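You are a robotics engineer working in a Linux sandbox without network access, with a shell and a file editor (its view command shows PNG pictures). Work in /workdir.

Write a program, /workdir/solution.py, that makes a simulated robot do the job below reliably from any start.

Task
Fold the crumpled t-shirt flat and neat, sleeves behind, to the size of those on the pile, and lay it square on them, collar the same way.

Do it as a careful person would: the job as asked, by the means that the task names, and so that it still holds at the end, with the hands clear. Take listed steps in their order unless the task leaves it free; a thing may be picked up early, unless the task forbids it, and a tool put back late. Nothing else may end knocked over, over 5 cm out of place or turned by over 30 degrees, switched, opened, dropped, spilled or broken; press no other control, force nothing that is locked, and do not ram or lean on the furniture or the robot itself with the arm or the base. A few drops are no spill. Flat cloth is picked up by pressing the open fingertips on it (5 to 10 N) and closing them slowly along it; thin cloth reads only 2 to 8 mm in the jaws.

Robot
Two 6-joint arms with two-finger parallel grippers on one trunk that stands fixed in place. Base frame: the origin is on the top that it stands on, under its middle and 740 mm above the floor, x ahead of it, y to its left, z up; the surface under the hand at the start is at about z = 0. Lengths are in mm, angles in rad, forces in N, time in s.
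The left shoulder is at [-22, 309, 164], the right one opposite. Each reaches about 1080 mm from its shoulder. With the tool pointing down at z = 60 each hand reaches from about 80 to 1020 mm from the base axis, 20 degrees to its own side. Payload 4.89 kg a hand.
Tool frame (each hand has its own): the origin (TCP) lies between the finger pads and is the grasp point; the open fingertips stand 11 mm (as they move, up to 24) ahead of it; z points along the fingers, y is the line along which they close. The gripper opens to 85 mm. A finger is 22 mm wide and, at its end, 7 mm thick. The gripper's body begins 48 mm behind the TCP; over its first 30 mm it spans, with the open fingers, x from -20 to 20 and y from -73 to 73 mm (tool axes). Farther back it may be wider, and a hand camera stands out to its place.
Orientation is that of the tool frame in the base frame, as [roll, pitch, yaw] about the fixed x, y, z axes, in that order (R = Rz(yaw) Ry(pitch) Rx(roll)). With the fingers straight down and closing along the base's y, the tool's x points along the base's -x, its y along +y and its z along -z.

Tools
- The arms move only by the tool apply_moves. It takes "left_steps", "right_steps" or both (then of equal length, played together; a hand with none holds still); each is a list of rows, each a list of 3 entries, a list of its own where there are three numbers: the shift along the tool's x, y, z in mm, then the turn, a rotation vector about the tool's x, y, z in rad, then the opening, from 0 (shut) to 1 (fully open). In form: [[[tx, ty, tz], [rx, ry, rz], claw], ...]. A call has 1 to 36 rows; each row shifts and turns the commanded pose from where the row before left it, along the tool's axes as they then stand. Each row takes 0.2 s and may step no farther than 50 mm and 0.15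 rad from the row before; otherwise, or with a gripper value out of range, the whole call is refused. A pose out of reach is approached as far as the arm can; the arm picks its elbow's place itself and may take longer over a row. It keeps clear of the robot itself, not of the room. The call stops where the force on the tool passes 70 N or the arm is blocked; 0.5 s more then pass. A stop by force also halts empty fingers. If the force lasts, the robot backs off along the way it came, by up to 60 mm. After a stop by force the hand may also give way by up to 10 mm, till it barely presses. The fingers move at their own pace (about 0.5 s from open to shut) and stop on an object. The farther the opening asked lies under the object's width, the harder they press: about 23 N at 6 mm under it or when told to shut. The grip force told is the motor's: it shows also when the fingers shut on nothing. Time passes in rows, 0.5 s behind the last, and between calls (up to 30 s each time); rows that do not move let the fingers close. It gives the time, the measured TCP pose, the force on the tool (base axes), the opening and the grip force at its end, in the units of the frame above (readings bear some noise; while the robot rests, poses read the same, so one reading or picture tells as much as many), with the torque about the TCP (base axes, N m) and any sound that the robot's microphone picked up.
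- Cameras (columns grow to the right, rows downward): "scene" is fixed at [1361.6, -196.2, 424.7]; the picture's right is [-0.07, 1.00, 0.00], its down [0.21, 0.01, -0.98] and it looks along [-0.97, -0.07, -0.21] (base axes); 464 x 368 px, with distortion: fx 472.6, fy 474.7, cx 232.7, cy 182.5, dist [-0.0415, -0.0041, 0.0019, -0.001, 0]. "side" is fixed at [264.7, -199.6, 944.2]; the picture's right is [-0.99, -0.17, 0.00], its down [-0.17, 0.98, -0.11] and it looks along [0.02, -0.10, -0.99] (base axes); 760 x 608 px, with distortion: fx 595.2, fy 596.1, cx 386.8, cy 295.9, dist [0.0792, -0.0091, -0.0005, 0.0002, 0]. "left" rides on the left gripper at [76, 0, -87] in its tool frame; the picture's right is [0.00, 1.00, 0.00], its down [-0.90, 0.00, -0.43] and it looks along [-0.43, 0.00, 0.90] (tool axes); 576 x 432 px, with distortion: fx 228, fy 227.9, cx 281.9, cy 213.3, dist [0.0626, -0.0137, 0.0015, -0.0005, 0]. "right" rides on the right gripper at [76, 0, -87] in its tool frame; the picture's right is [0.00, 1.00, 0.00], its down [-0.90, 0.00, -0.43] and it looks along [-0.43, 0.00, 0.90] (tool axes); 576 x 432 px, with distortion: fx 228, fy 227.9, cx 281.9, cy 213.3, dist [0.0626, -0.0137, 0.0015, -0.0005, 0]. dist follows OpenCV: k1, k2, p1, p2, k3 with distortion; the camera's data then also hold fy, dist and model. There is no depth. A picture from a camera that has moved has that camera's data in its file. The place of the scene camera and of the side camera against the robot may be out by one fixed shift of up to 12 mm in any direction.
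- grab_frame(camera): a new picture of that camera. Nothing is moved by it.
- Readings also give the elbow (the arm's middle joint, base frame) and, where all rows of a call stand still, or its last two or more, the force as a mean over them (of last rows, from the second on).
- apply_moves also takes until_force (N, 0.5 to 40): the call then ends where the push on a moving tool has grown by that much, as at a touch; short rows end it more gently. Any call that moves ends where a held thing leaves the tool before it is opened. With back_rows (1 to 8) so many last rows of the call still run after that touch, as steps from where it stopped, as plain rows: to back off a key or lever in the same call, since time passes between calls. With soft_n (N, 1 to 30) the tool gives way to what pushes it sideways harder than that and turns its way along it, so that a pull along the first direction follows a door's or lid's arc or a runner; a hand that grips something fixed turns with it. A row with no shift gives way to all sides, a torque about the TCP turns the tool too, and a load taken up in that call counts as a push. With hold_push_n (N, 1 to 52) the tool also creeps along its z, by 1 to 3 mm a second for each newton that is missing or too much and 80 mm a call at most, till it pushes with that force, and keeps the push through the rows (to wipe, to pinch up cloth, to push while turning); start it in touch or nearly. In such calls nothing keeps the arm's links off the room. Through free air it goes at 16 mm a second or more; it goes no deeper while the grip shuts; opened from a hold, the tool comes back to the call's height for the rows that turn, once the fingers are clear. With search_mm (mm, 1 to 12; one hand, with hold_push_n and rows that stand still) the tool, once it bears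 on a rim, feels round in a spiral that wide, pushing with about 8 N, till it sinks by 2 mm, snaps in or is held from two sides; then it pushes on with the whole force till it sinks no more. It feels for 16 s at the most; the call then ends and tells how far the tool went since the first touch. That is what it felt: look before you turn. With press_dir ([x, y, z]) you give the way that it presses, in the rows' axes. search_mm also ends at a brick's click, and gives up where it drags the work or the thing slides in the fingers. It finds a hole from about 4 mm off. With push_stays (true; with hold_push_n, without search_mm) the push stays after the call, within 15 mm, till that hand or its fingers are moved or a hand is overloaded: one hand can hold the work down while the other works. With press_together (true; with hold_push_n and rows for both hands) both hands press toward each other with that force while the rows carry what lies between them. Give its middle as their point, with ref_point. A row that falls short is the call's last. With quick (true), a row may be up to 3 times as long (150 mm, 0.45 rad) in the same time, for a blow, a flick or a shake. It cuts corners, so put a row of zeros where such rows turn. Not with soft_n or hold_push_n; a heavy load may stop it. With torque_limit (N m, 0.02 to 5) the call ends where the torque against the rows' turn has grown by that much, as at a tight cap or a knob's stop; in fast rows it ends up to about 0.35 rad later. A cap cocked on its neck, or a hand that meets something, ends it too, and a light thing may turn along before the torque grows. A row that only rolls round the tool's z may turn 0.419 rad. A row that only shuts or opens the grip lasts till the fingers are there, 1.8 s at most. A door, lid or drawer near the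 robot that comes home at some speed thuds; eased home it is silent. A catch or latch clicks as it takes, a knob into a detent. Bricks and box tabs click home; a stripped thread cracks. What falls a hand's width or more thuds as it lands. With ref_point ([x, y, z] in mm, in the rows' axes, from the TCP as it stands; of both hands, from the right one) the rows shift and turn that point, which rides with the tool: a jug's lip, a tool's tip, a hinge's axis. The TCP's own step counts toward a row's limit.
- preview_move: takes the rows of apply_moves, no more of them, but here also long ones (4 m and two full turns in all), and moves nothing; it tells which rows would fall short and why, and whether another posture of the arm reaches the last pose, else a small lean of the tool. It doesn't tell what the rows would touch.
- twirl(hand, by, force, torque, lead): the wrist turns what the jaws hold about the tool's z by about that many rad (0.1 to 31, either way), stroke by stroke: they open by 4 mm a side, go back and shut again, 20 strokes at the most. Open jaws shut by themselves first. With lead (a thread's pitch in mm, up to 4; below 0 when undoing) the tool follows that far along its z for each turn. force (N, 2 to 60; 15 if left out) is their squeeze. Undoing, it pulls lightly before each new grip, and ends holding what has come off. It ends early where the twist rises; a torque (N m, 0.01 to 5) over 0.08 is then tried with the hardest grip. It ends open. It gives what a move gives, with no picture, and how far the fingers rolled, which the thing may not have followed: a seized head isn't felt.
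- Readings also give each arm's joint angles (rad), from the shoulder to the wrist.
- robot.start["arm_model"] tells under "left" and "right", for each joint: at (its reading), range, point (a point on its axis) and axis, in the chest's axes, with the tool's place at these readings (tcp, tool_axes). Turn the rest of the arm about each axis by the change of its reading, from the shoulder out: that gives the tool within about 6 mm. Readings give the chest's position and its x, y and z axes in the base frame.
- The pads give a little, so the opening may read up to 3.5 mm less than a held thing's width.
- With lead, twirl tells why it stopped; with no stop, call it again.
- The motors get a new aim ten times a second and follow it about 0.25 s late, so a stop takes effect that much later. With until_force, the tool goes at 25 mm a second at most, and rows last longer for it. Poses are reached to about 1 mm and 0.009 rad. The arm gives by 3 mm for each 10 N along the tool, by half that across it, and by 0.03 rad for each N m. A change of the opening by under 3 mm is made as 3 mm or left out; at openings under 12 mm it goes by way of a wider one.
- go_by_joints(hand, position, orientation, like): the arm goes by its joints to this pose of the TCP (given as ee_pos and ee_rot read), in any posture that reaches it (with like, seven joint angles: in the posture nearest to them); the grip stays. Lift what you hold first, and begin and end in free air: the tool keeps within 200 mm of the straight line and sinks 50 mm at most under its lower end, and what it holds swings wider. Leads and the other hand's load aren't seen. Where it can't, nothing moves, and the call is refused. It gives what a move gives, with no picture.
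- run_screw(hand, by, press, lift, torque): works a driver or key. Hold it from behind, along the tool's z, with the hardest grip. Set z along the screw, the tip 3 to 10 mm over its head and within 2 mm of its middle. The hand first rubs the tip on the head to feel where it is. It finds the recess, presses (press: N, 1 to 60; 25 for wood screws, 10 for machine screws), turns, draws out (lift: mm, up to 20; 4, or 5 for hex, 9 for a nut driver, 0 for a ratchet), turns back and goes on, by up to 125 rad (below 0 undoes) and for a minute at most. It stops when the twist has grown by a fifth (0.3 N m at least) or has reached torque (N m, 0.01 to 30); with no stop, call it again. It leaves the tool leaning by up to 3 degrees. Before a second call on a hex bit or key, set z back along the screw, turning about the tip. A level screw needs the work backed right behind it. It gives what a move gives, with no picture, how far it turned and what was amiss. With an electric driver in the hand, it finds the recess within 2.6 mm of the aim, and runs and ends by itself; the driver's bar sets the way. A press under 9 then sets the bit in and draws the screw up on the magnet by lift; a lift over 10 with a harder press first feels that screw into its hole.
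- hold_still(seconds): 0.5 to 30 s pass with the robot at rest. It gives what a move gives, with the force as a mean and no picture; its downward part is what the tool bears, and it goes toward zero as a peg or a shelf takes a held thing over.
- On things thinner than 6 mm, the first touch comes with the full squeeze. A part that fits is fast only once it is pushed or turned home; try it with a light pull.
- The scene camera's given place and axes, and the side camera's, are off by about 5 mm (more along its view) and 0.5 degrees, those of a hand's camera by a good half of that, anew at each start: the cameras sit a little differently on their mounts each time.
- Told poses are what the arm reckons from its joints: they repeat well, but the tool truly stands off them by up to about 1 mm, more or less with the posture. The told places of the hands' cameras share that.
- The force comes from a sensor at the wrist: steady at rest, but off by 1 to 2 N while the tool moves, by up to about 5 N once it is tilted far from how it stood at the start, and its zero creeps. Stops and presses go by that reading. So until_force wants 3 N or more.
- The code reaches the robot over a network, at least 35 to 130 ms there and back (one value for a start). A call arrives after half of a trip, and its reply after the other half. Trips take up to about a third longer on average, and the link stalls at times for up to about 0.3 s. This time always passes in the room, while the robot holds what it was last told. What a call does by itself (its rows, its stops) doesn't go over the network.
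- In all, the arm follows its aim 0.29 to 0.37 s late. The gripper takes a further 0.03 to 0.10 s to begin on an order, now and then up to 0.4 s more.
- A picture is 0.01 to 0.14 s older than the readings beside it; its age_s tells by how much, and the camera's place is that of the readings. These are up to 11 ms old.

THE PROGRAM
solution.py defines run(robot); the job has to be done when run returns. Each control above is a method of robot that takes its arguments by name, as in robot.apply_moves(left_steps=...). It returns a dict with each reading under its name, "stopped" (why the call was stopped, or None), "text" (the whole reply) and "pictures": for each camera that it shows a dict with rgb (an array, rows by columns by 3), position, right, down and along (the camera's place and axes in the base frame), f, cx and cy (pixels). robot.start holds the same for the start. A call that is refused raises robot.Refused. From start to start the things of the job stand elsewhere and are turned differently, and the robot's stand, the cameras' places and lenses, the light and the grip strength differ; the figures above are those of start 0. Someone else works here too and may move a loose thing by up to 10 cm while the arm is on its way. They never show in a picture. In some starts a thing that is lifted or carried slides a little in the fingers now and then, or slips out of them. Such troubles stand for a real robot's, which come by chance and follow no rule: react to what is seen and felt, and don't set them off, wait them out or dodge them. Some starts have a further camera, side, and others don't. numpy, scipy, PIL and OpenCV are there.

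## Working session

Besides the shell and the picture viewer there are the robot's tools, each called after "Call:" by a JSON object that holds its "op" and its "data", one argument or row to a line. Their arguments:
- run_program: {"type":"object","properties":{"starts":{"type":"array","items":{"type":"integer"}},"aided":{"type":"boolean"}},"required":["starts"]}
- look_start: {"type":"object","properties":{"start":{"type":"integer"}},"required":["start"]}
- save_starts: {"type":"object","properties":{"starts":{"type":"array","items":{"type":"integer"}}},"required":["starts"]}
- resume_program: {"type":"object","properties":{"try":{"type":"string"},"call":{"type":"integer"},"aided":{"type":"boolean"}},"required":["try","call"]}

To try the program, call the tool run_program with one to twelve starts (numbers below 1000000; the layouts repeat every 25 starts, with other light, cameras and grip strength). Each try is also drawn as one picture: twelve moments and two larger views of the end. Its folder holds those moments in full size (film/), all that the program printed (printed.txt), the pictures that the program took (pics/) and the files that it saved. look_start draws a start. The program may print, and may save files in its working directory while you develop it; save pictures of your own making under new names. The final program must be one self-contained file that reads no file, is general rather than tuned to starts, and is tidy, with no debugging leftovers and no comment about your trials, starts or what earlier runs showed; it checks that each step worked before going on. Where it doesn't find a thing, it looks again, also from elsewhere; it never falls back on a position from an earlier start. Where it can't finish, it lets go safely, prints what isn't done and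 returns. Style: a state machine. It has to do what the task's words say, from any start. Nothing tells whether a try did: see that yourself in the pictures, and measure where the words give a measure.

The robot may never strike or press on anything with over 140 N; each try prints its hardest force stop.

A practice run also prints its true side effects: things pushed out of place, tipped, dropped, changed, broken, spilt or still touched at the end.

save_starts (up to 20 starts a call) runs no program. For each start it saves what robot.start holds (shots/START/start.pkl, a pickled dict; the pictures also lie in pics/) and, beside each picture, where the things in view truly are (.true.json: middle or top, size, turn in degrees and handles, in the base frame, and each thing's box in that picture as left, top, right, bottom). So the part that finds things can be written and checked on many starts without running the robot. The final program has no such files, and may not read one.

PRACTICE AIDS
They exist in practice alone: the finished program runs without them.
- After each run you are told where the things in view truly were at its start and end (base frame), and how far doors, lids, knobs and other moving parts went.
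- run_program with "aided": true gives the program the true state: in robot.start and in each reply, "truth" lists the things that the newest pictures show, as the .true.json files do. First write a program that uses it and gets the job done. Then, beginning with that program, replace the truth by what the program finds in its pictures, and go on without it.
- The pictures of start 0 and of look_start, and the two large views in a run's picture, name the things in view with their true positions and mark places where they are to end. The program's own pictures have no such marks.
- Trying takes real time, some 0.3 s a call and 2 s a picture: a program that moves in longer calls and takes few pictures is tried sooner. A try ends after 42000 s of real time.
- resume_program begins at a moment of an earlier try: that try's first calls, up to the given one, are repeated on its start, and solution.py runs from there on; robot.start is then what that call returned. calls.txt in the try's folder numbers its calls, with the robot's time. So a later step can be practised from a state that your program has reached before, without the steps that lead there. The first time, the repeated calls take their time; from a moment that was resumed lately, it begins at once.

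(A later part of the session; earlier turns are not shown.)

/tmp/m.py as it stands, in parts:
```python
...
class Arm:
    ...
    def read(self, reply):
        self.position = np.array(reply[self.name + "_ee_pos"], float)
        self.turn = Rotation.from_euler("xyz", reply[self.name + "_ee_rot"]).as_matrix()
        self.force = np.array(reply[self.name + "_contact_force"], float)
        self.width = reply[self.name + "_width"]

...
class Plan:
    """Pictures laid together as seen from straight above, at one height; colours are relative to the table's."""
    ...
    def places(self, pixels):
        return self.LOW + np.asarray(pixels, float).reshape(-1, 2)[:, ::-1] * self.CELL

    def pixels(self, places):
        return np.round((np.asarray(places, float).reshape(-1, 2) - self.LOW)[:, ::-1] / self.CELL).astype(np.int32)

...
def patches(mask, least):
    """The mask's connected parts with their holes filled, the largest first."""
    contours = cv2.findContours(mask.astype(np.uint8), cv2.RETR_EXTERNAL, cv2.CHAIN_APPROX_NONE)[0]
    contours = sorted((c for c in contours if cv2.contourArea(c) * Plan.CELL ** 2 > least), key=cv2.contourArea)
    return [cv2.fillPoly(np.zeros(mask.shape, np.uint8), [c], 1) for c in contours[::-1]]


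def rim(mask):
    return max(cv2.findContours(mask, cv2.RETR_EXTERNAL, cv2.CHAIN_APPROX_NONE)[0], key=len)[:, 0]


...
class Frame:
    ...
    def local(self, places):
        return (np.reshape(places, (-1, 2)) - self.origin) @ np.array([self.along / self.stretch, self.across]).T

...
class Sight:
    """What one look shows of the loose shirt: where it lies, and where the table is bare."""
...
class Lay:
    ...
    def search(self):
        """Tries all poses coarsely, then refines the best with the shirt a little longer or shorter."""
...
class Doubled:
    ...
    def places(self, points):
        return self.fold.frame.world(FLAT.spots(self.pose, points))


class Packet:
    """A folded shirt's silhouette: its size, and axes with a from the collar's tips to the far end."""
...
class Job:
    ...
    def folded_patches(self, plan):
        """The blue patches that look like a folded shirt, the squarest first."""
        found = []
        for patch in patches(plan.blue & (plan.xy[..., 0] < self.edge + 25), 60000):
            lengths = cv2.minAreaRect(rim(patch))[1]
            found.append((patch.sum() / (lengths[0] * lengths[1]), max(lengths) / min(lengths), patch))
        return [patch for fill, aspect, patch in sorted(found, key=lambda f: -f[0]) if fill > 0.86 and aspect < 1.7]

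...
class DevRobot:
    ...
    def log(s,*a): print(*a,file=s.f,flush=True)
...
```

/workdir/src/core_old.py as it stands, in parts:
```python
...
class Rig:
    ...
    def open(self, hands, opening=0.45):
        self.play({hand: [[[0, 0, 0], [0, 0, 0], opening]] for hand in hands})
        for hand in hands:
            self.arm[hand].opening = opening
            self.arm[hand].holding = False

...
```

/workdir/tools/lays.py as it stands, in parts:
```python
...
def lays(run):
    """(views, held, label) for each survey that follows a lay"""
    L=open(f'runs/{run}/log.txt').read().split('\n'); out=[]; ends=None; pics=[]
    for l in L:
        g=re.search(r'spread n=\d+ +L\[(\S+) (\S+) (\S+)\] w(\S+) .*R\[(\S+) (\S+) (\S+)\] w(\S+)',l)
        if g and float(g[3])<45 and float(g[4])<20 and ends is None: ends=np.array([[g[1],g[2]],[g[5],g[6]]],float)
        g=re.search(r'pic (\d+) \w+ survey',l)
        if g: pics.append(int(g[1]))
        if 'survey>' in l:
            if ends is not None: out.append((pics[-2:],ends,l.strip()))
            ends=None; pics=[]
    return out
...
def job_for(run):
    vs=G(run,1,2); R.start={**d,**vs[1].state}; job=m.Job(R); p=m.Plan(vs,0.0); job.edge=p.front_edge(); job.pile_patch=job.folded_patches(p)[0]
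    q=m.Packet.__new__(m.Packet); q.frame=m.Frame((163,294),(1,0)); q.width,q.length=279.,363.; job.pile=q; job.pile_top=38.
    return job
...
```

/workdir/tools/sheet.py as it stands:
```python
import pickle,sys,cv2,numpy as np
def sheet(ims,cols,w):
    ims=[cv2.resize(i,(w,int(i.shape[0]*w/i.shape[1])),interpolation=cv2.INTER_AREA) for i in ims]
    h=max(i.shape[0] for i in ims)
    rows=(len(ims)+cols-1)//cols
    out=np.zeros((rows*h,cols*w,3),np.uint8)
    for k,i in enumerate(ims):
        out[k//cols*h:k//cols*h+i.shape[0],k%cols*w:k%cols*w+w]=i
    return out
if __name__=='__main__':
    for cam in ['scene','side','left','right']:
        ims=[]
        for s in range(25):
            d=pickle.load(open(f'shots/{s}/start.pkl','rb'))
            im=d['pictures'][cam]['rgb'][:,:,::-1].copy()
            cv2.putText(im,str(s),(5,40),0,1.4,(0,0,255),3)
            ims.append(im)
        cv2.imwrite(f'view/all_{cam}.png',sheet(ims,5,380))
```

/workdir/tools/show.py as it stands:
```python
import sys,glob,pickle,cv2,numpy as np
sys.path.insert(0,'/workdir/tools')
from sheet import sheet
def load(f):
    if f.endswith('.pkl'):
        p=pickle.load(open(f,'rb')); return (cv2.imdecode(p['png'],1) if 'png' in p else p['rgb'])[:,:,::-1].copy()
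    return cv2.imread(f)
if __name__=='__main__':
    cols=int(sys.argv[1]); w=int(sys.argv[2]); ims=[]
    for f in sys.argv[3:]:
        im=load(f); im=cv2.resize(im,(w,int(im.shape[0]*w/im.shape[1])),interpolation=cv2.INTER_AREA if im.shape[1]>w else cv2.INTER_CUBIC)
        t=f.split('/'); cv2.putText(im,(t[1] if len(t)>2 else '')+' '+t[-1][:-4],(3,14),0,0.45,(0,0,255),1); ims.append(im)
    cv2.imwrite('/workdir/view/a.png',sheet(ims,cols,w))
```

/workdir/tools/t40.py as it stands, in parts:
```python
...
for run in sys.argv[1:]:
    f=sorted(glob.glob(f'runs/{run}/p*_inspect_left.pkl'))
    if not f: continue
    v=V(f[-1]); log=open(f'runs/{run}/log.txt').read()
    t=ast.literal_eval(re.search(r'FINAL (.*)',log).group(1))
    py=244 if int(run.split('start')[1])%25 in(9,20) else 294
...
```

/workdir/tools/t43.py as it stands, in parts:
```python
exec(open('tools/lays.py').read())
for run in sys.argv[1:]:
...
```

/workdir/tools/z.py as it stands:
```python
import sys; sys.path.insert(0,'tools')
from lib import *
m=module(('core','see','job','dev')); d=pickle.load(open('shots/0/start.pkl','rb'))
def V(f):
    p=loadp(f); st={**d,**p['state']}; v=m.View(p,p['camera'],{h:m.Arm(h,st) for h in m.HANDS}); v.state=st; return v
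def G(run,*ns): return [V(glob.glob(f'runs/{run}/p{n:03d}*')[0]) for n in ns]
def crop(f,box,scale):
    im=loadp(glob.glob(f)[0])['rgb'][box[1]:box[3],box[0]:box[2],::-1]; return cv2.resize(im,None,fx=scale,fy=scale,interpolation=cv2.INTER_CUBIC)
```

```bash
cd /workdir && for s in 75 76 77 78 79 80 81 83 84 86 87; do echo "== $s $(grep -h 'take_side>' runs/023_start$s/log.txt | cut -d'>' -f2)"; grep -h 'take_corners n.*push\|take_hem n.*push\|take_waist n.*push\|lay_by_hem n=2\|fold_across n=[12][0-9]\|fold_across n=[789]' runs/023_start$s/log.txt | cut -d']' -f2- | cut -c1-150; done
```

```text
== 75 None w 486 st 500 l 382 sk 0.032 as -7 mis 1.9
 t=148.4 take_hem n=9 push L[334 43 27] w4.0 F[0.2 0.7 5.2] R[384 -390 26] w2.9 F[-0.1 -0.2 2.4] 
 t=160.5 lay_by_hem n=24  L[143 114 35] w4.0 F[2.0 -1.5 1.8] R[165 -358 35] w2.9 F[1.6 2.2 0.5] 
 t=175.2 take_waist n=9 push L[411 99 27] w6.5 F[0.1 -0.8 7.1] R[164 -359 35] w2.9 F[1.3 0.8 0.1] 
 t=184.0 take_waist n=9 push L[411 99 27] w6.5 F[0.2 -0.5 6.8] R[411 -339 26] w4.3 F[-0.2 1.4 7.5] 
 t=186.4 fold_across n=8  L[606 -24 454] w4.0 F[0.6 -0.7 -0.3] R[608 -472 453] w4.3 F[-0.6 0.8 -0.9] 
 t=191.2 fold_across n=20  L[171 -24 35] w4.3 F[1.1 -0.2 0.7] R[189 -472 36] w4.3 F[1.1 0.6 0.7] 
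== 76 survey w 354 st 142 l 350 sk -0.050 as -17 mis 8.6
 t=64.7 take_corners n=9 push L[502 -348 26] w3.2 F[-1.8 -0.7 7.1] R[274 -663 28] w2.0 F[-0.2 0.7 8.9] 
 t=70.0 take_corners n=9 push L[502 -348 26] w3.2 F[-2.0 -0.2 6.9] R[272 -654 28] w2.0 F[1.4 0.4 8.6] 
 t=75.3 take_corners n=10 push L[502 -347 26] w3.2 F[-1.8 -0.1 7.2] R[270 -646 28] w2.3 F[1.0 0.4 8.4] 
 t=87.8 lay_by_hem n=24  L[147 84 34] w3.2 F[1.4 -2.6 0.5] R[167 -329 34] w2.3 F[2.4 4.8 0.4] 
 t=98.5 take_waist n=9 push L[416 52 26] w2.3 F[1.2 0.7 7.2] R[167 -330 34] w2.3 F[2.4 3.1 0.5] 
 t=108.3 take_waist n=9 push L[416 46 26] w7.5 F[-0.4 -0.8 7.3] R[167 -330 34] w2.3 F[2.4 3.1 0.3] 
 t=117.5 take_waist n=9 push L[416 46 26] w3.2 F[1.1 0.3 7.5] R[406 -328 27] w2.0 F[-0.3 -0.7 8.1] 
 t=127.1 take_waist n=9 push L[416 46 26] w3.2 F[0.8 0.5 7.6] R[405 -324 28] w6.8 F[0.5 -0.2 8.3] 
 t=129.7 fold_across n=8  L[608 -57 454] w3.2 F[-0.5 -0.5 -1.3] R[611 -438 454] w2.3 F[-0.3 0.6 -1.0] 
 t=134.5 fold_across n=20  L[175 -58 35] w3.2 F[1.1 -0.5 2.2] R[194 -439 36] w2.3 F[2.2 2.5 1.2] 
== 77 turn_about w 482 st 488 l 380 sk 0.036 as 3 mis 2.2
 t=95.1 take_hem n=9 push L[432 6 27] w3.9 F[-1.7 0.7 5.9] R[382 -428 27] w4.4 F[-1.7 0.4 6.2] 
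 t=107.9 lay_by_hem n=24  L[151 116 35] w3.7 F[0.8 -2.6 1.0] R[171 -355 34] w2.3 F[3.1 2.2 0.7] 
 t=118.3 take_waist n=9 push L[421 92 26] w3.2 F[0.3 -1.4 7.5] R[171 -356 34] w2.3 F[2.8 0.4 1.4] 
 t=127.4 take_waist n=9 push L[421 92 26] w3.2 F[-0.3 -1.5 5.0] R[420 -345 27] w3.2 F[-0.1 -1.4 8.3] 
 t=130.8 fold_across n=8  L[613 -22 454] w3.2 F[-0.4 -0.6 0.1] R[615 -467 454] w3.2 F[0.3 0.8 -0.9] 
 t=136.7 fold_across n=20  L[179 -22 35] w3.2 F[0.2 -1.3 1.8] R[197 -469 36] w3.2 F[1.6 0.0 0.9] 
== 78 turn_about w 448 st 412 l 347 sk -0.107 as 10 mis 3.7
 t=67.6 take_corners n=9 push L[502 -373 28] w3.2 F[-1.2 1.2 7.1] R[256 -705 28] w0.0 F[1.2 -0.1 5.9] 
 t=72.8 take_corners n=9 push L[502 -373 28] w3.2 F[-1.3 1.2 7.4] R[256 -694 28] w2.9 F[0.0 -0.4 7.8] 
 t=86.2 lay_by_hem n=24  L[147 108 35] w3.2 F[-0.1 -3.2 0.7] R[168 -341 33] w2.5 F[-0.2 1.9 3.2] 
 t=96.7 take_waist n=9 push L[420 61 26] w2.9 F[-0.7 -0.2 7.8] R[167 -342 34] w2.5 F[-0.6 -1.4 2.8] 
 t=109.9 take_waist n=9 push L[421 61 26] w2.9 F[-0.4 0.0 7.8] R[416 -332 28] w6.8 F[0.5 1.5 8.1] 
 t=113.2 fold_across n=8  L[609 -40 454] w2.9 F[-0.9 0.4 -0.2] R[613 -443 455] w4.3 F[-0.1 0.5 -0.2] 
 t=118.1 fold_across n=20  L[174 -41 35] w2.9 F[0.0 0.0 2.5] R[194 -444 37] w4.0 F[-0.2 -1.3 2.7] 
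== 79 turn_about w 458 st 192 l 379 sk 0.011 as -4 mis 1.1
 t=104.4 take_corners n=9 push L[497 -348 27] w3.2 F[-1.1 1.6 6.5] R[264 -659 28] w6.8 F[-0.3 -0.7 7.6] 
 t=119.0 lay_by_hem n=24  L[148 110 33] w3.2 F[0.6 -3.1 0.7] R[167 -351 33] w2.0 F[1.0 3.8 0.5] 
 t=129.6 take_waist n=9 push L[418 86 27] w2.4 F[0.3 1.4 7.6] R[167 -352 33] w2.0 F[0.5 1.1 0.7] 
 t=139.4 take_waist n=9 push L[418 81 27] w6.0 F[0.0 1.8 9.5] R[167 -352 33] w2.0 F[0.6 0.7 0.6] 
 t=148.0 take_waist n=9 push L[418 81 27] w6.0 F[0.1 1.5 9.9] R[418 -326 27] w2.4 F[0.4 0.5 7.6] 
 t=157.6 take_waist n=9 push L[418 81 27] w6.0 F[0.1 1.4 10.0] R[417 -321 27] w5.2 F[0.2 0.3 8.3] 
 t=160.2 fold_across n=8  L[607 -41 455] w5.6 F[-0.4 0.5 -0.9] R[609 -451 454] w2.4 F[0.5 0.2 -0.9] 
 t=165.1 fold_across n=20  L[175 -40 32] w6.0 F[1.0 0.3 1.9] R[193 -453 35] w2.4 F[0.1 0.6 0.2] 
== 80 turn_about w 475 st 478 l 356 sk 0.021 as -4 mis 4.1
 t=94.0 take_hem n=9 push L[394 -6 27] w2.4 F[-1.4 0.1 7.4] R[383 -450 27] w1.9 F[0.6 -0.5 5.8] 
 t=103.3 take_hem n=9 push L[388 -12 26] w5.9 F[0.8 0.0 7.5] R[378 -448 27] w3.2 F[0.4 0.2 3.6] 
 t=115.1 lay_by_hem n=24  L[146 121 35] w3.5 F[0.9 -3.5 0.9] R[166 -349 35] w3.2 F[0.9 2.9 -1.7] 
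 t=124.8 take_waist n=9 push L[408 93 26] w3.5 F[0.5 -0.3 7.2] R[166 -350 35] w3.2 F[0.8 0.2 -2.0] 
 t=134.6 take_waist n=9 push L[408 93 26] w3.5 F[0.2 0.3 7.5] R[410 -335 26] w2.7 F[1.3 1.1 6.1] 
 t=136.9 fold_across n=8  L[609 -19 454] w3.2 F[-0.3 -0.7 -0.7] R[610 -456 454] w2.7 F[0.1 -0.1 -0.8] 
 t=141.7 fold_across n=20  L[173 -20 35] w3.5 F[1.1 -1.1 1.0] R[192 -457 36] w2.7 F[0.8 -0.4 -1.4] 
== 81 turn_about w 472 st 458 l 362 sk 0.025 as -4 mis 3.2
 t=68.1 take_corners n=9 push L[503 -356 27] w2.3 F[-0.2 -1.2 6.8] R[254 -622 28] w5.2 F[-0.1 -0.2 7.9] 
 t=73.5 take_corners n=9 push L[492 -356 27] w3.6 F[-1.0 1.3 9.1] R[254 -622 28] w5.2 F[-0.3 -0.4 8.0] 
 t=89.1 lay_by_hem n=24  L[143 98 34] w3.1 F[1.1 -2.9 1.4] R[164 -342 35] w2.1 F[1.8 6.6 -1.0] 
 t=99.7 take_waist n=9 push L[411 89 27] w3.6 F[0.5 -0.9 5.3] R[164 -342 35] w2.1 F[1.7 3.9 -1.2] 
 t=107.4 take_waist n=9 push L[411 89 27] w3.6 F[0.0 -0.9 5.7] R[414 -336 27] w2.9 F[0.8 -0.4 5.0] 
 t=109.9 fold_across n=8  L[606 -29 454] w3.6 F[-0.4 -0.1 -0.7] R[608 -464 452] w2.3 F[-0.4 0.9 -1.4] 
 t=114.8 fold_across n=20  L[171 -29 35] w3.6 F[1.0 -0.3 1.8] R[190 -465 35] w2.3 F[1.1 3.4 -1.0] 
== 83 turn_about w 486 st 494 l 382 sk -0.050 as 12 mis 2.7
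 t=85.0 take_hem n=9 push L[454 -26 27] w2.8 F[-1.2 -0.6 7.4] R[457 -464 26] w3.6 F[-0.3 0.4 7.2] 
 t=97.0 lay_by_hem n=24  L[148 113 35] w2.8 F[0.7 -2.7 0.2] R[167 -358 34] w3.2 F[0.7 3.6 -1.6] 
 t=107.6 take_waist n=9 push L[413 73 27] w3.6 F[0.0 -1.5 5.5] R[167 -358 34] w3.2 F[0.1 1.0 -1.4] 
 t=115.8 take_waist n=9 push L[413 73 27] w3.2 F[1.2 -0.2 5.1] R[413 -367 26] w2.8 F[1.2 -0.5 5.1] 
 t=118.3 fold_across n=8  L[610 -22 455] w3.2 F[-0.6 0.5 0.6] R[611 -473 453] w2.8 F[-0.2 0.0 -0.7] 
 t=123.1 fold_across n=20  L[176 -23 35] w3.6 F[0.8 -0.3 1.8] R[192 -473 35] w2.8 F[0.6 0.1 -1.0] 
== 84 turn_about w 472 st 414 l 367 sk -0.057 as -3 mis 1.3
 t=68.0 take_corners n=9 push L[504 -346 26] w3.1 F[0.5 -1.4 7.0] R[266 -692 26] w2.1 F[-0.8 2.3 8.8] 
 t=73.1 take_corners n=9 push L[504 -346 26] w3.1 F[0.2 -1.1 6.4] R[264 -682 26] w2.9 F[-1.1 3.6 12.4] 
 t=87.4 lay_by_hem n=24  L[147 52 34] w3.1 F[1.3 -2.7 1.0] R[170 -386 34] w2.9 F[0.8 1.4 0.7] 
 t=103.2 take_waist n=9 push L[420 33 26] w4.7 F[-1.4 0.1 7.5] R[170 -387 34] w2.9 F[0.9 0.2 0.9] 
 t=113.0 take_waist n=9 push L[420 34 26] w4.7 F[0.4 -1.2 4.6] R[418 -387 26] w2.9 F[0.3 0.9 6.9] 
 t=116.3 fold_across n=8  L[605 -76 455] w4.4 F[-0.6 -1.5 -1.1] R[600 -508 459] w2.9 F[-0.1 0.6 -1.1] 
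 t=121.4 fold_across n=20  L[173 -77 36] w4.7 F[0.6 -0.3 1.4] R[202 -508 30] w2.9 F[1.5 -0.3 4.9] 
== 86 turn_about w 464 st 476 l 378 sk -0.007 as -1 mis 0.7
 t=63.1 take_corners n=9 push L[511 -351 26] w3.3 F[-0.8 -0.6 6.6] R[256 -662 28] w0.0 F[-1.5 -0.4 6.2] 
 t=72.5 take_corners n=9 push L[511 -351 26] w3.3 F[-0.7 -0.6 6.9] R[254 -654 28] w2.1 F[-1.0 1.3 9.0] 
 t=78.2 take_corners n=10 push L[511 -351 26] w3.3 F[-1.0 -0.6 7.3] R[252 -645 27] w2.7 F[0.3 0.4 4.0] 
 t=90.3 lay_by_hem n=24  L[150 92 35] w3.3 F[1.1 -3.1 1.4] R[170 -330 35] w2.4 F[1.3 2.7 -1.1] 
 t=99.7 take_waist n=9 push L[422 58 26] w2.4 F[-1.2 0.8 7.7] R[170 -331 35] w2.4 F[1.0 0.2 -1.5] 
 t=104.8 take_waist n=9 push L[422 52 26] w4.5 F[1.3 -0.2 7.4] R[170 -331 35] w2.4 F[1.0 0.2 -1.6] 
 t=118.8 take_waist n=9 push L[421 52 26] w4.5 F[-0.1 0.5 10.4] R[409 -344 27] w2.4 F[0.7 -0.3 5.4] 
 t=123.9 take_waist n=9 push L[421 52 26] w4.5 F[0.3 1.0 10.1] R[409 -339 27] w3.3 F[0.9 1.5 7.9] 
 t=126.2 fold_across n=8  L[611 -43 453] w4.5 F[0.3 -0.4 -0.4] R[614 -445 453] w3.3 F[-0.4 0.4 -1.0] 
 t=131.0 fold_across n=20  L[177 -43 34] w4.5 F[0.5 -0.3 1.5] R[196 -446 35] w3.3 F[0.3 -0.3 -1.3] 
== 87 turn_about w 474 st 478 l 378 sk 0.050 as -2 mis 2.4
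 t=86.5 take_hem n=9 push L[394 -74 26] w3.5 F[-0.4 1.1 7.0] R[417 -509 26] w4.0 F[-1.9 0.8 8.6] 
 t=98.8 lay_by_hem n=24  L[149 114 34] w3.2 F[0.7 -2.4 0.2] R[170 -356 34] w3.5 F[0.7 1.6 -0.9] 
 t=109.0 take_waist n=9 push L[419 79 26] w2.8 F[-0.7 0.4 7.7] R[170 -356 34] w3.5 F[0.6 -0.1 -0.8] 
 t=117.3 take_waist n=9 push L[420 79 26] w2.8 F[-0.4 0.7 7.4] R[420 -357 26] w2.5 F[1.6 0.2 5.6] 
 t=122.1 take_waist n=9 push L[420 79 26] w2.8 F[-0.5 0.3 6.7] R[420 -351 26] w3.5 F[1.0 -0.1 3.2] 
 t=124.5 fold_across n=8  L[612 -26 454] w2.8 F[-0.3 -1.4 -1.0] R[614 -467 453] w3.5 F[0.2 0.7 -0.9] 
 t=129.3 fold_across n=20  L[178 -26 34] w2.8 F[0.9 -0.7 0.6] R[195 -466 36] w3.5 F[0.5 -0.4 -0.6] 
```

View /workdir/view/b.png

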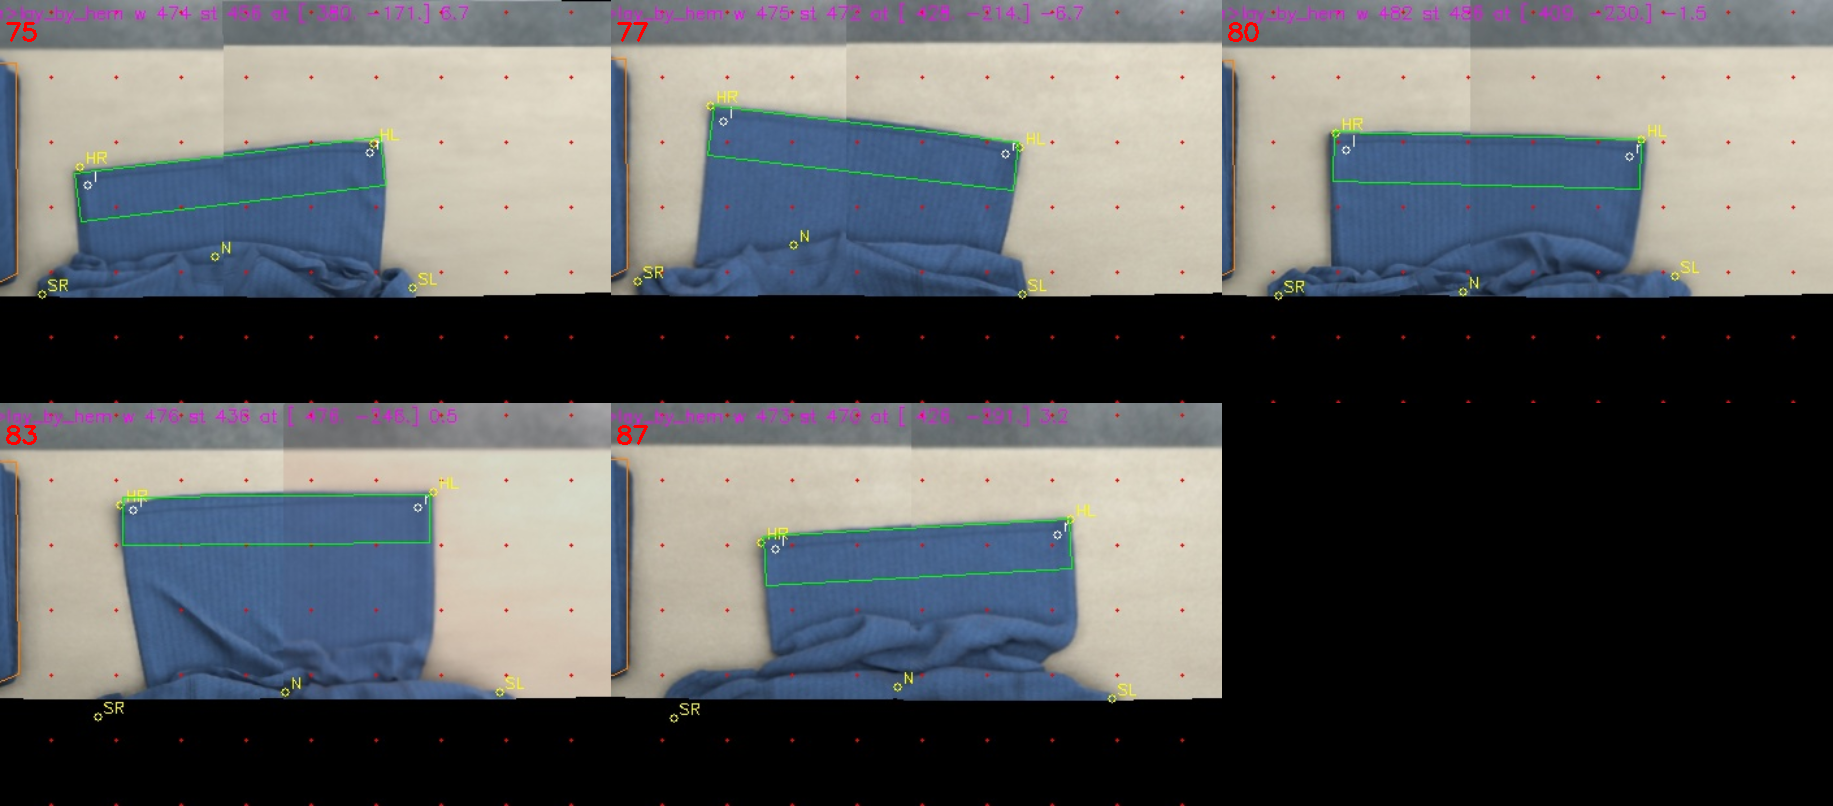

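```bash
cd /workdir && for s in 75 77 80 87; do echo == $s; grep -h 'show_hem' runs/023_start$s/log.txt | grep -v 'right show' | cut -c1-170; done; cat tools/mm.sh
```

```text
== 75
-- show_hem at call 48
#49 [ 5548] t=123.0 show_hem n=10  L[420 -122 621] w2.9 F[-0.1 0.1 -0.3] R[434 -478 618] w3.6 F[-0.6 0.1 -1.3] 
#50 [ 5569] t=123.9 show_hem n=1  L[420 -104 621] w2.9 F[-0.2 -0.6 0.6] R[433 -496 619] w3.6 F[0.0 0.2 -1.1] 
#51 [ 5593] t=124.9 show_hem n=1  L[422 -87 621] w2.9 F[0.3 -2.5 0.1] R[434 -513 619] w3.6 F[-0.5 2.2 -1.3] 
#52 [ 5615] t=125.8 show_hem n=1  L[422 -78 621] w2.9 F[0.5 -5.7 -0.3] R[434 -522 618] w3.6 F[-0.5 5.0 -0.5] 
#53 [ 5660] t=127.3 show_hem n=4  L[591 -78 620] w2.9 F[0.1 -4.5 -0.3] R[604 -522 621] w3.6 F[-0.6 4.5 -1.4] 
#54 [ 5877] t=132.3 show_hem n=21  L[180 59 429] w2.9 F[0.4 -4.9 -1.2] R[196 -386 432] w3.1 F[0.0 4.7 -0.7] 
#55 pic 12 left show_hem ([[363, 56, 9], [403, -396, 2], [181, -465, 264], [177, 128, 306], [225, -193, 406]], 0.34)
#57 [ 5962] t=134.8 show_hem n=7  L[180 59 83] w2.9 F[-0.1 -5.5 1.0] R[196 -386 85] w3.1 F[0.1 5.1 0.9] 
#58 [ 6016] t=136.4 show_hem n=1  L[180 59 83] w35.5 F[-0.1 -0.3 0.7] R[196 -386 85] w36.4 F[-0.3 0.5 0.8] 
== 77
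-- show_hem at call 30
#31 [ 2740] t=68.3 show_hem n=9  L[430 -92 602] w3.7 F[-0.8 -0.3 0.0] R[441 -505 600] w3.2 F[-0.3 -0.2 -0.8] 
#32 [ 2791] t=69.3 show_hem n=1  L[431 -75 603] w3.7 F[-0.8 -1.0 0.1] R[442 -523 599] w3.2 F[0.1 1.1 -1.0] 
#33 [ 2863] t=70.5 show_hem n=1  L[433 -58 601] w3.7 F[-0.7 -3.8 -0.3] R[441 -540 600] w3.2 F[0.3 3.3 -0.8] 
#34 [ 2957] t=72.1 show_hem n=4  L[600 -58 601] w3.7 F[-1.0 -3.6 0.0] R[613 -540 602] w3.2 F[0.1 2.4 -0.9] 
#35 [ 3211] t=77.2 show_hem n=21  L[184 60 399] w3.7 F[-0.1 -3.8 -0.5] R[200 -424 402] w3.2 F[1.5 3.6 -0.2] 
#36 pic 9 left show_hem ([[457, 27, 10], [403, -450, 2], [225, -463, 342], [204, 139, 238], [231, -127, 368]], 0.39)
#38 [ 3361] t=79.9 show_hem n=7  L[184 60 83] w3.7 F[-0.7 -3.4 0.8] R[200 -424 84] w3.2 F[1.4 3.2 1.2] 
#39 [ 3417] t=81.1 show_hem n=1  L[185 61 83] w35.6 F[-0.9 -0.7 0.7] R[202 -424 85] w36.3 F[1.3 0.4 1.4] 
== 80
-- show_hem at call 31
#32 [ 3085] t=70.9 show_hem n=9  L[426 -78 596] w2.7 F[0.2 -0.2 -1.3] R[436 -519 592] w3.2 F[0.2 0.2 -1.0] 
#33 [ 3130] t=71.7 show_hem n=1  L[427 -60 596] w2.7 F[0.3 -0.4 -0.8] R[436 -538 593] w3.2 F[-0.1 0.5 -0.8] 
#34 [ 3161] t=72.6 show_hem n=1  L[429 -43 595] w2.7 F[0.0 -3.0 -0.9] R[436 -555 593] w3.2 F[-0.1 2.7 -1.3] 
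#35 [ 3193] t=73.5 show_hem n=1  L[429 -35 595] w2.7 F[-0.1 -5.7 -1.0] R[436 -562 593] w3.2 F[-0.1 5.3 -0.8] 
#36 [ 3246] t=74.9 show_hem n=4  L[596 -35 595] w2.7 F[0.0 -4.7 -1.5] R[608 -562 595] w3.2 F[-0.2 5.6 -0.6] 
#37 [ 3445] t=79.6 show_hem n=20  L[174 61 388] w2.7 F[-0.2 -5.8 -0.5] R[189 -468 390] w3.2 F[0.3 5.1 -2.1] 
#38 pic 9 left show_hem ([[418, 2, 14], [406, -466, 2], [203, -501, 320], [198, 152, 277], [227, -173, 353]], 0.39)
#40 [ 3598] t=81.9 show_hem n=7  L[175 60 84] w2.7 F[0.1 -6.5 0.3] R[192 -468 84] w3.2 F[-0.3 5.3 -1.6] 
#41 [ 3723] t=83.5 show_hem n=1  L[175 60 84] w35.9 F[-0.2 -0.3 0.1] R[192 -467 84] w35.9 F[-0.1 -0.3 -1.4] 
== 87
-- show_hem at call 30
#31 [ 2586] t=65.5 show_hem n=10  L[437 -2 575] w3.2 F[0.1 -0.6 -0.8] R[439 -596 574] w3.2 F[-0.2 0.1 -0.7] 
#32 [ 2633] t=66.3 show_hem n=1  L[438 15 575] w3.2 F[0.3 -0.9 -0.6] R[439 -613 574] w3.2 F[0.0 0.8 -0.9] 
#33 [ 2690] t=67.4 show_hem n=1  L[438 33 574] w3.2 F[0.3 -2.2 -0.6] R[439 -631 574] w3.2 F[-0.1 2.0 -0.3] 
#34 [ 2741] t=68.2 show_hem n=1  L[439 44 574] w3.2 F[-0.6 -4.1 -0.9] R[440 -642 574] w3.2 F[-0.3 4.0 -0.8] 
#35 [ 2822] t=69.8 show_hem n=4  L[605 44 577] w3.2 F[-0.3 -4.3 -0.3] R[612 -642 575] w3.2 F[0.2 3.3 -0.4] 
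#36 [ 3106] t=74.2 show_hem n=18  L[160 60 343] w3.2 F[1.2 -4.2 -1.0] R[168 -624 345] w3.2 F[1.1 4.5 -1.2] 
#37 pic 9 left show_hem ([[405, -52, 16], [441, -531, 4], [177, -656, 316], [151, 70, 317], [259, -294, 283]], 0.38)
#39 [ 3273] t=76.5 show_hem n=6  L[159 61 84] w3.2 F[-0.2 -2.5 0.0] R[169 -624 86] w3.2 F[-0.1 2.3 -0.2] 
#40 [ 3321] t=77.6 show_hem n=1  L[159 62 84] w36.0 F[0.4 -0.4 -0.4] R[170 -625 86] w36.0 F[-0.5 -0.2 -0.2] 
# mm.sh STATE|- n1 n2 : run the mock on two starts
cd /workdir; st=$1; shift; [ $st = - ] && st=
for n in "$@"; do timeout 280 python tools/mock4.py $n $st > /tmp/m$n.txt 2>&1 & done; wait
for n in "$@"; do grep -v "TOUCH.*{('[a-z]*', 7): ([-0-9, ]*)}" /tmp/m$n.txt; grep -v '^#\|^--' /tmp/mock$n/log.txt | tail -22; done
```

```bash
cd /workdir && cat > tools/t44.py <<'E'
exec(open('tools/lays.py').read())
import ast
for run in sys.argv[1:]:
    job=job_for(run); log=open(f'runs/{run}/log.txt').read()
    f=sorted(glob.glob(f'runs/{run}/p*_inspect_left.pkl'))
    if not f: continue
    pv=V(sorted(glob.glob(f'runs/{run}/p*_take_side_left.pkl'))[0])
    plan=m.Plan([pv],0.4*38.5); pile=m.Packet(m.Sight(plan,job.folded_patches(plan)[0],plan.seen.astype('u1')))
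    def pr(plan,pile):
        a,b=pile.frame.local(plan.xy.reshape(-1,2)).T
        on=(a>100)&(a<300)&(np.abs(b)<pile.width/2-12)&(plan.tint.ravel()<0.5)
        return on.sum()*4,np.percentile(a[on],[5,50,95]).round(),np.percentile(b[on],[3,50,97]).round()
    v=V(f[-1]); t=ast.literal_eval(re.search(r'FINAL (.*)',log).group(1))
    plan=m.Plan([v],38.5+17)
    p=max(m.patches(plan.blue&(plan.xy[...,0]<job.edge+60),30000),key=lambda p:p[tuple(plan.pixels(pile.middle)[0][::-1])])
    a,b=pile.frame.local(plan.places(m.rim(p))).T
    print(run[-2:],'over: collar %.0f fold %.0f near %.0f far %.0f'%(-a.min(),a.max()-pile.length,b.max()-pile.width/2,-b.min()-pile.width/2),'print',pr(plan,pile),'pile print',pr(m.Plan([pv],38.5),pile)[1:], 'N',pile.frame.local(t['neck'][:2]).round())
E
python3 tools/t44.py 023_start{78,80,81,83,84,86,87}; python3 tools/show.py 2 700 shots/7/pics/*scene.png shots/7/pics/*left.png shots/7/pics/*right.png; cat shots/7/pics/*scene.true.json
```

```text
78 over: collar 4 fold -4 near -7 far -9 print (np.int64(2308), array([141., 153., 179.]), array([-123.,  -82.,  -41.])) pile print (array([163., 175., 201.]), array([-102.,  -60.,  -24.])) N [[  2. -14.]]
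80 over: collar -4 fold 3 near -6 far 5 print (np.int64(2040), array([166., 176., 202.]), array([-106.,  -64.,  -22.])) pile print (array([166., 176., 202.]), array([-103.,  -60.,  -24.])) N [[20.  3.]]
81 over: collar -7 fold 17 near -4 far -7 print (np.int64(2140), array([164., 177., 203.]), array([-109.,  -67.,  -26.])) pile print (array([164., 177., 201.]), array([-103.,  -61.,  -26.])) N [[ 18. -13.]]
83 over: collar 2 fold 14 near -1 far -5 print (np.int64(2240), array([154., 166., 192.]), array([-123.,  -80.,  -40.])) pile print (array([165., 176., 202.]), array([-105.,  -62.,  -24.])) N [[ 15. -22.]]
84 over: collar 2 fold 5 near -5 far -4 print (np.int64(2316), array([166., 178., 204.]), array([-98., -54., -14.])) pile print (array([166., 178., 203.]), array([-104.,  -61.,  -25.])) N [[ 11. -11.]]
86 over: collar 9 fold 6 near -5 far -3 print (np.int64(2300), array([154., 165., 193.]), array([-115.,  -73.,  -31.])) pile print (array([165., 177., 203.]), array([-104.,  -61.,  -25.])) N [[ 2. -9.]]
87 over: collar -11 fold 35 near 1 far -8 print (np.int64(2368), array([168., 183., 207.]), array([-109.,  -67.,  -25.])) pile print (array([164., 175., 200.]), array([-103.,  -61.,  -25.])) N [[ 19. -15.]]
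{"time_s": 0.0, "things": [{"name": "blue work t-shirt", "centre": [241.0, -172.0, 16.0], "corners": [[48.0, -204.0, 13.0], [264.0, -410.0, 23.0], [368.0, -17.0, 40.0], [123.0, 15.0, 30.0]], "top_z": 62.0, "own_corners": [[197.0, -195.0, 36.0], [302.0, -258.0, 38.0], [301.0, -163.0, 35.0], [161.0, -160.0, 43.0]], "lies_open": 0.29, "neck": [316.0, -61.0, 35.0], "box": [45, 234, 285, 373]}, {"name": "white basket", "centre": [590.0, 310.0, 30.0], "size": [300.0, 230.0, 60.0], "yaw": -90.0, "tilt": 0, "foot_top_z": [0.0, 60.0]}]}
```

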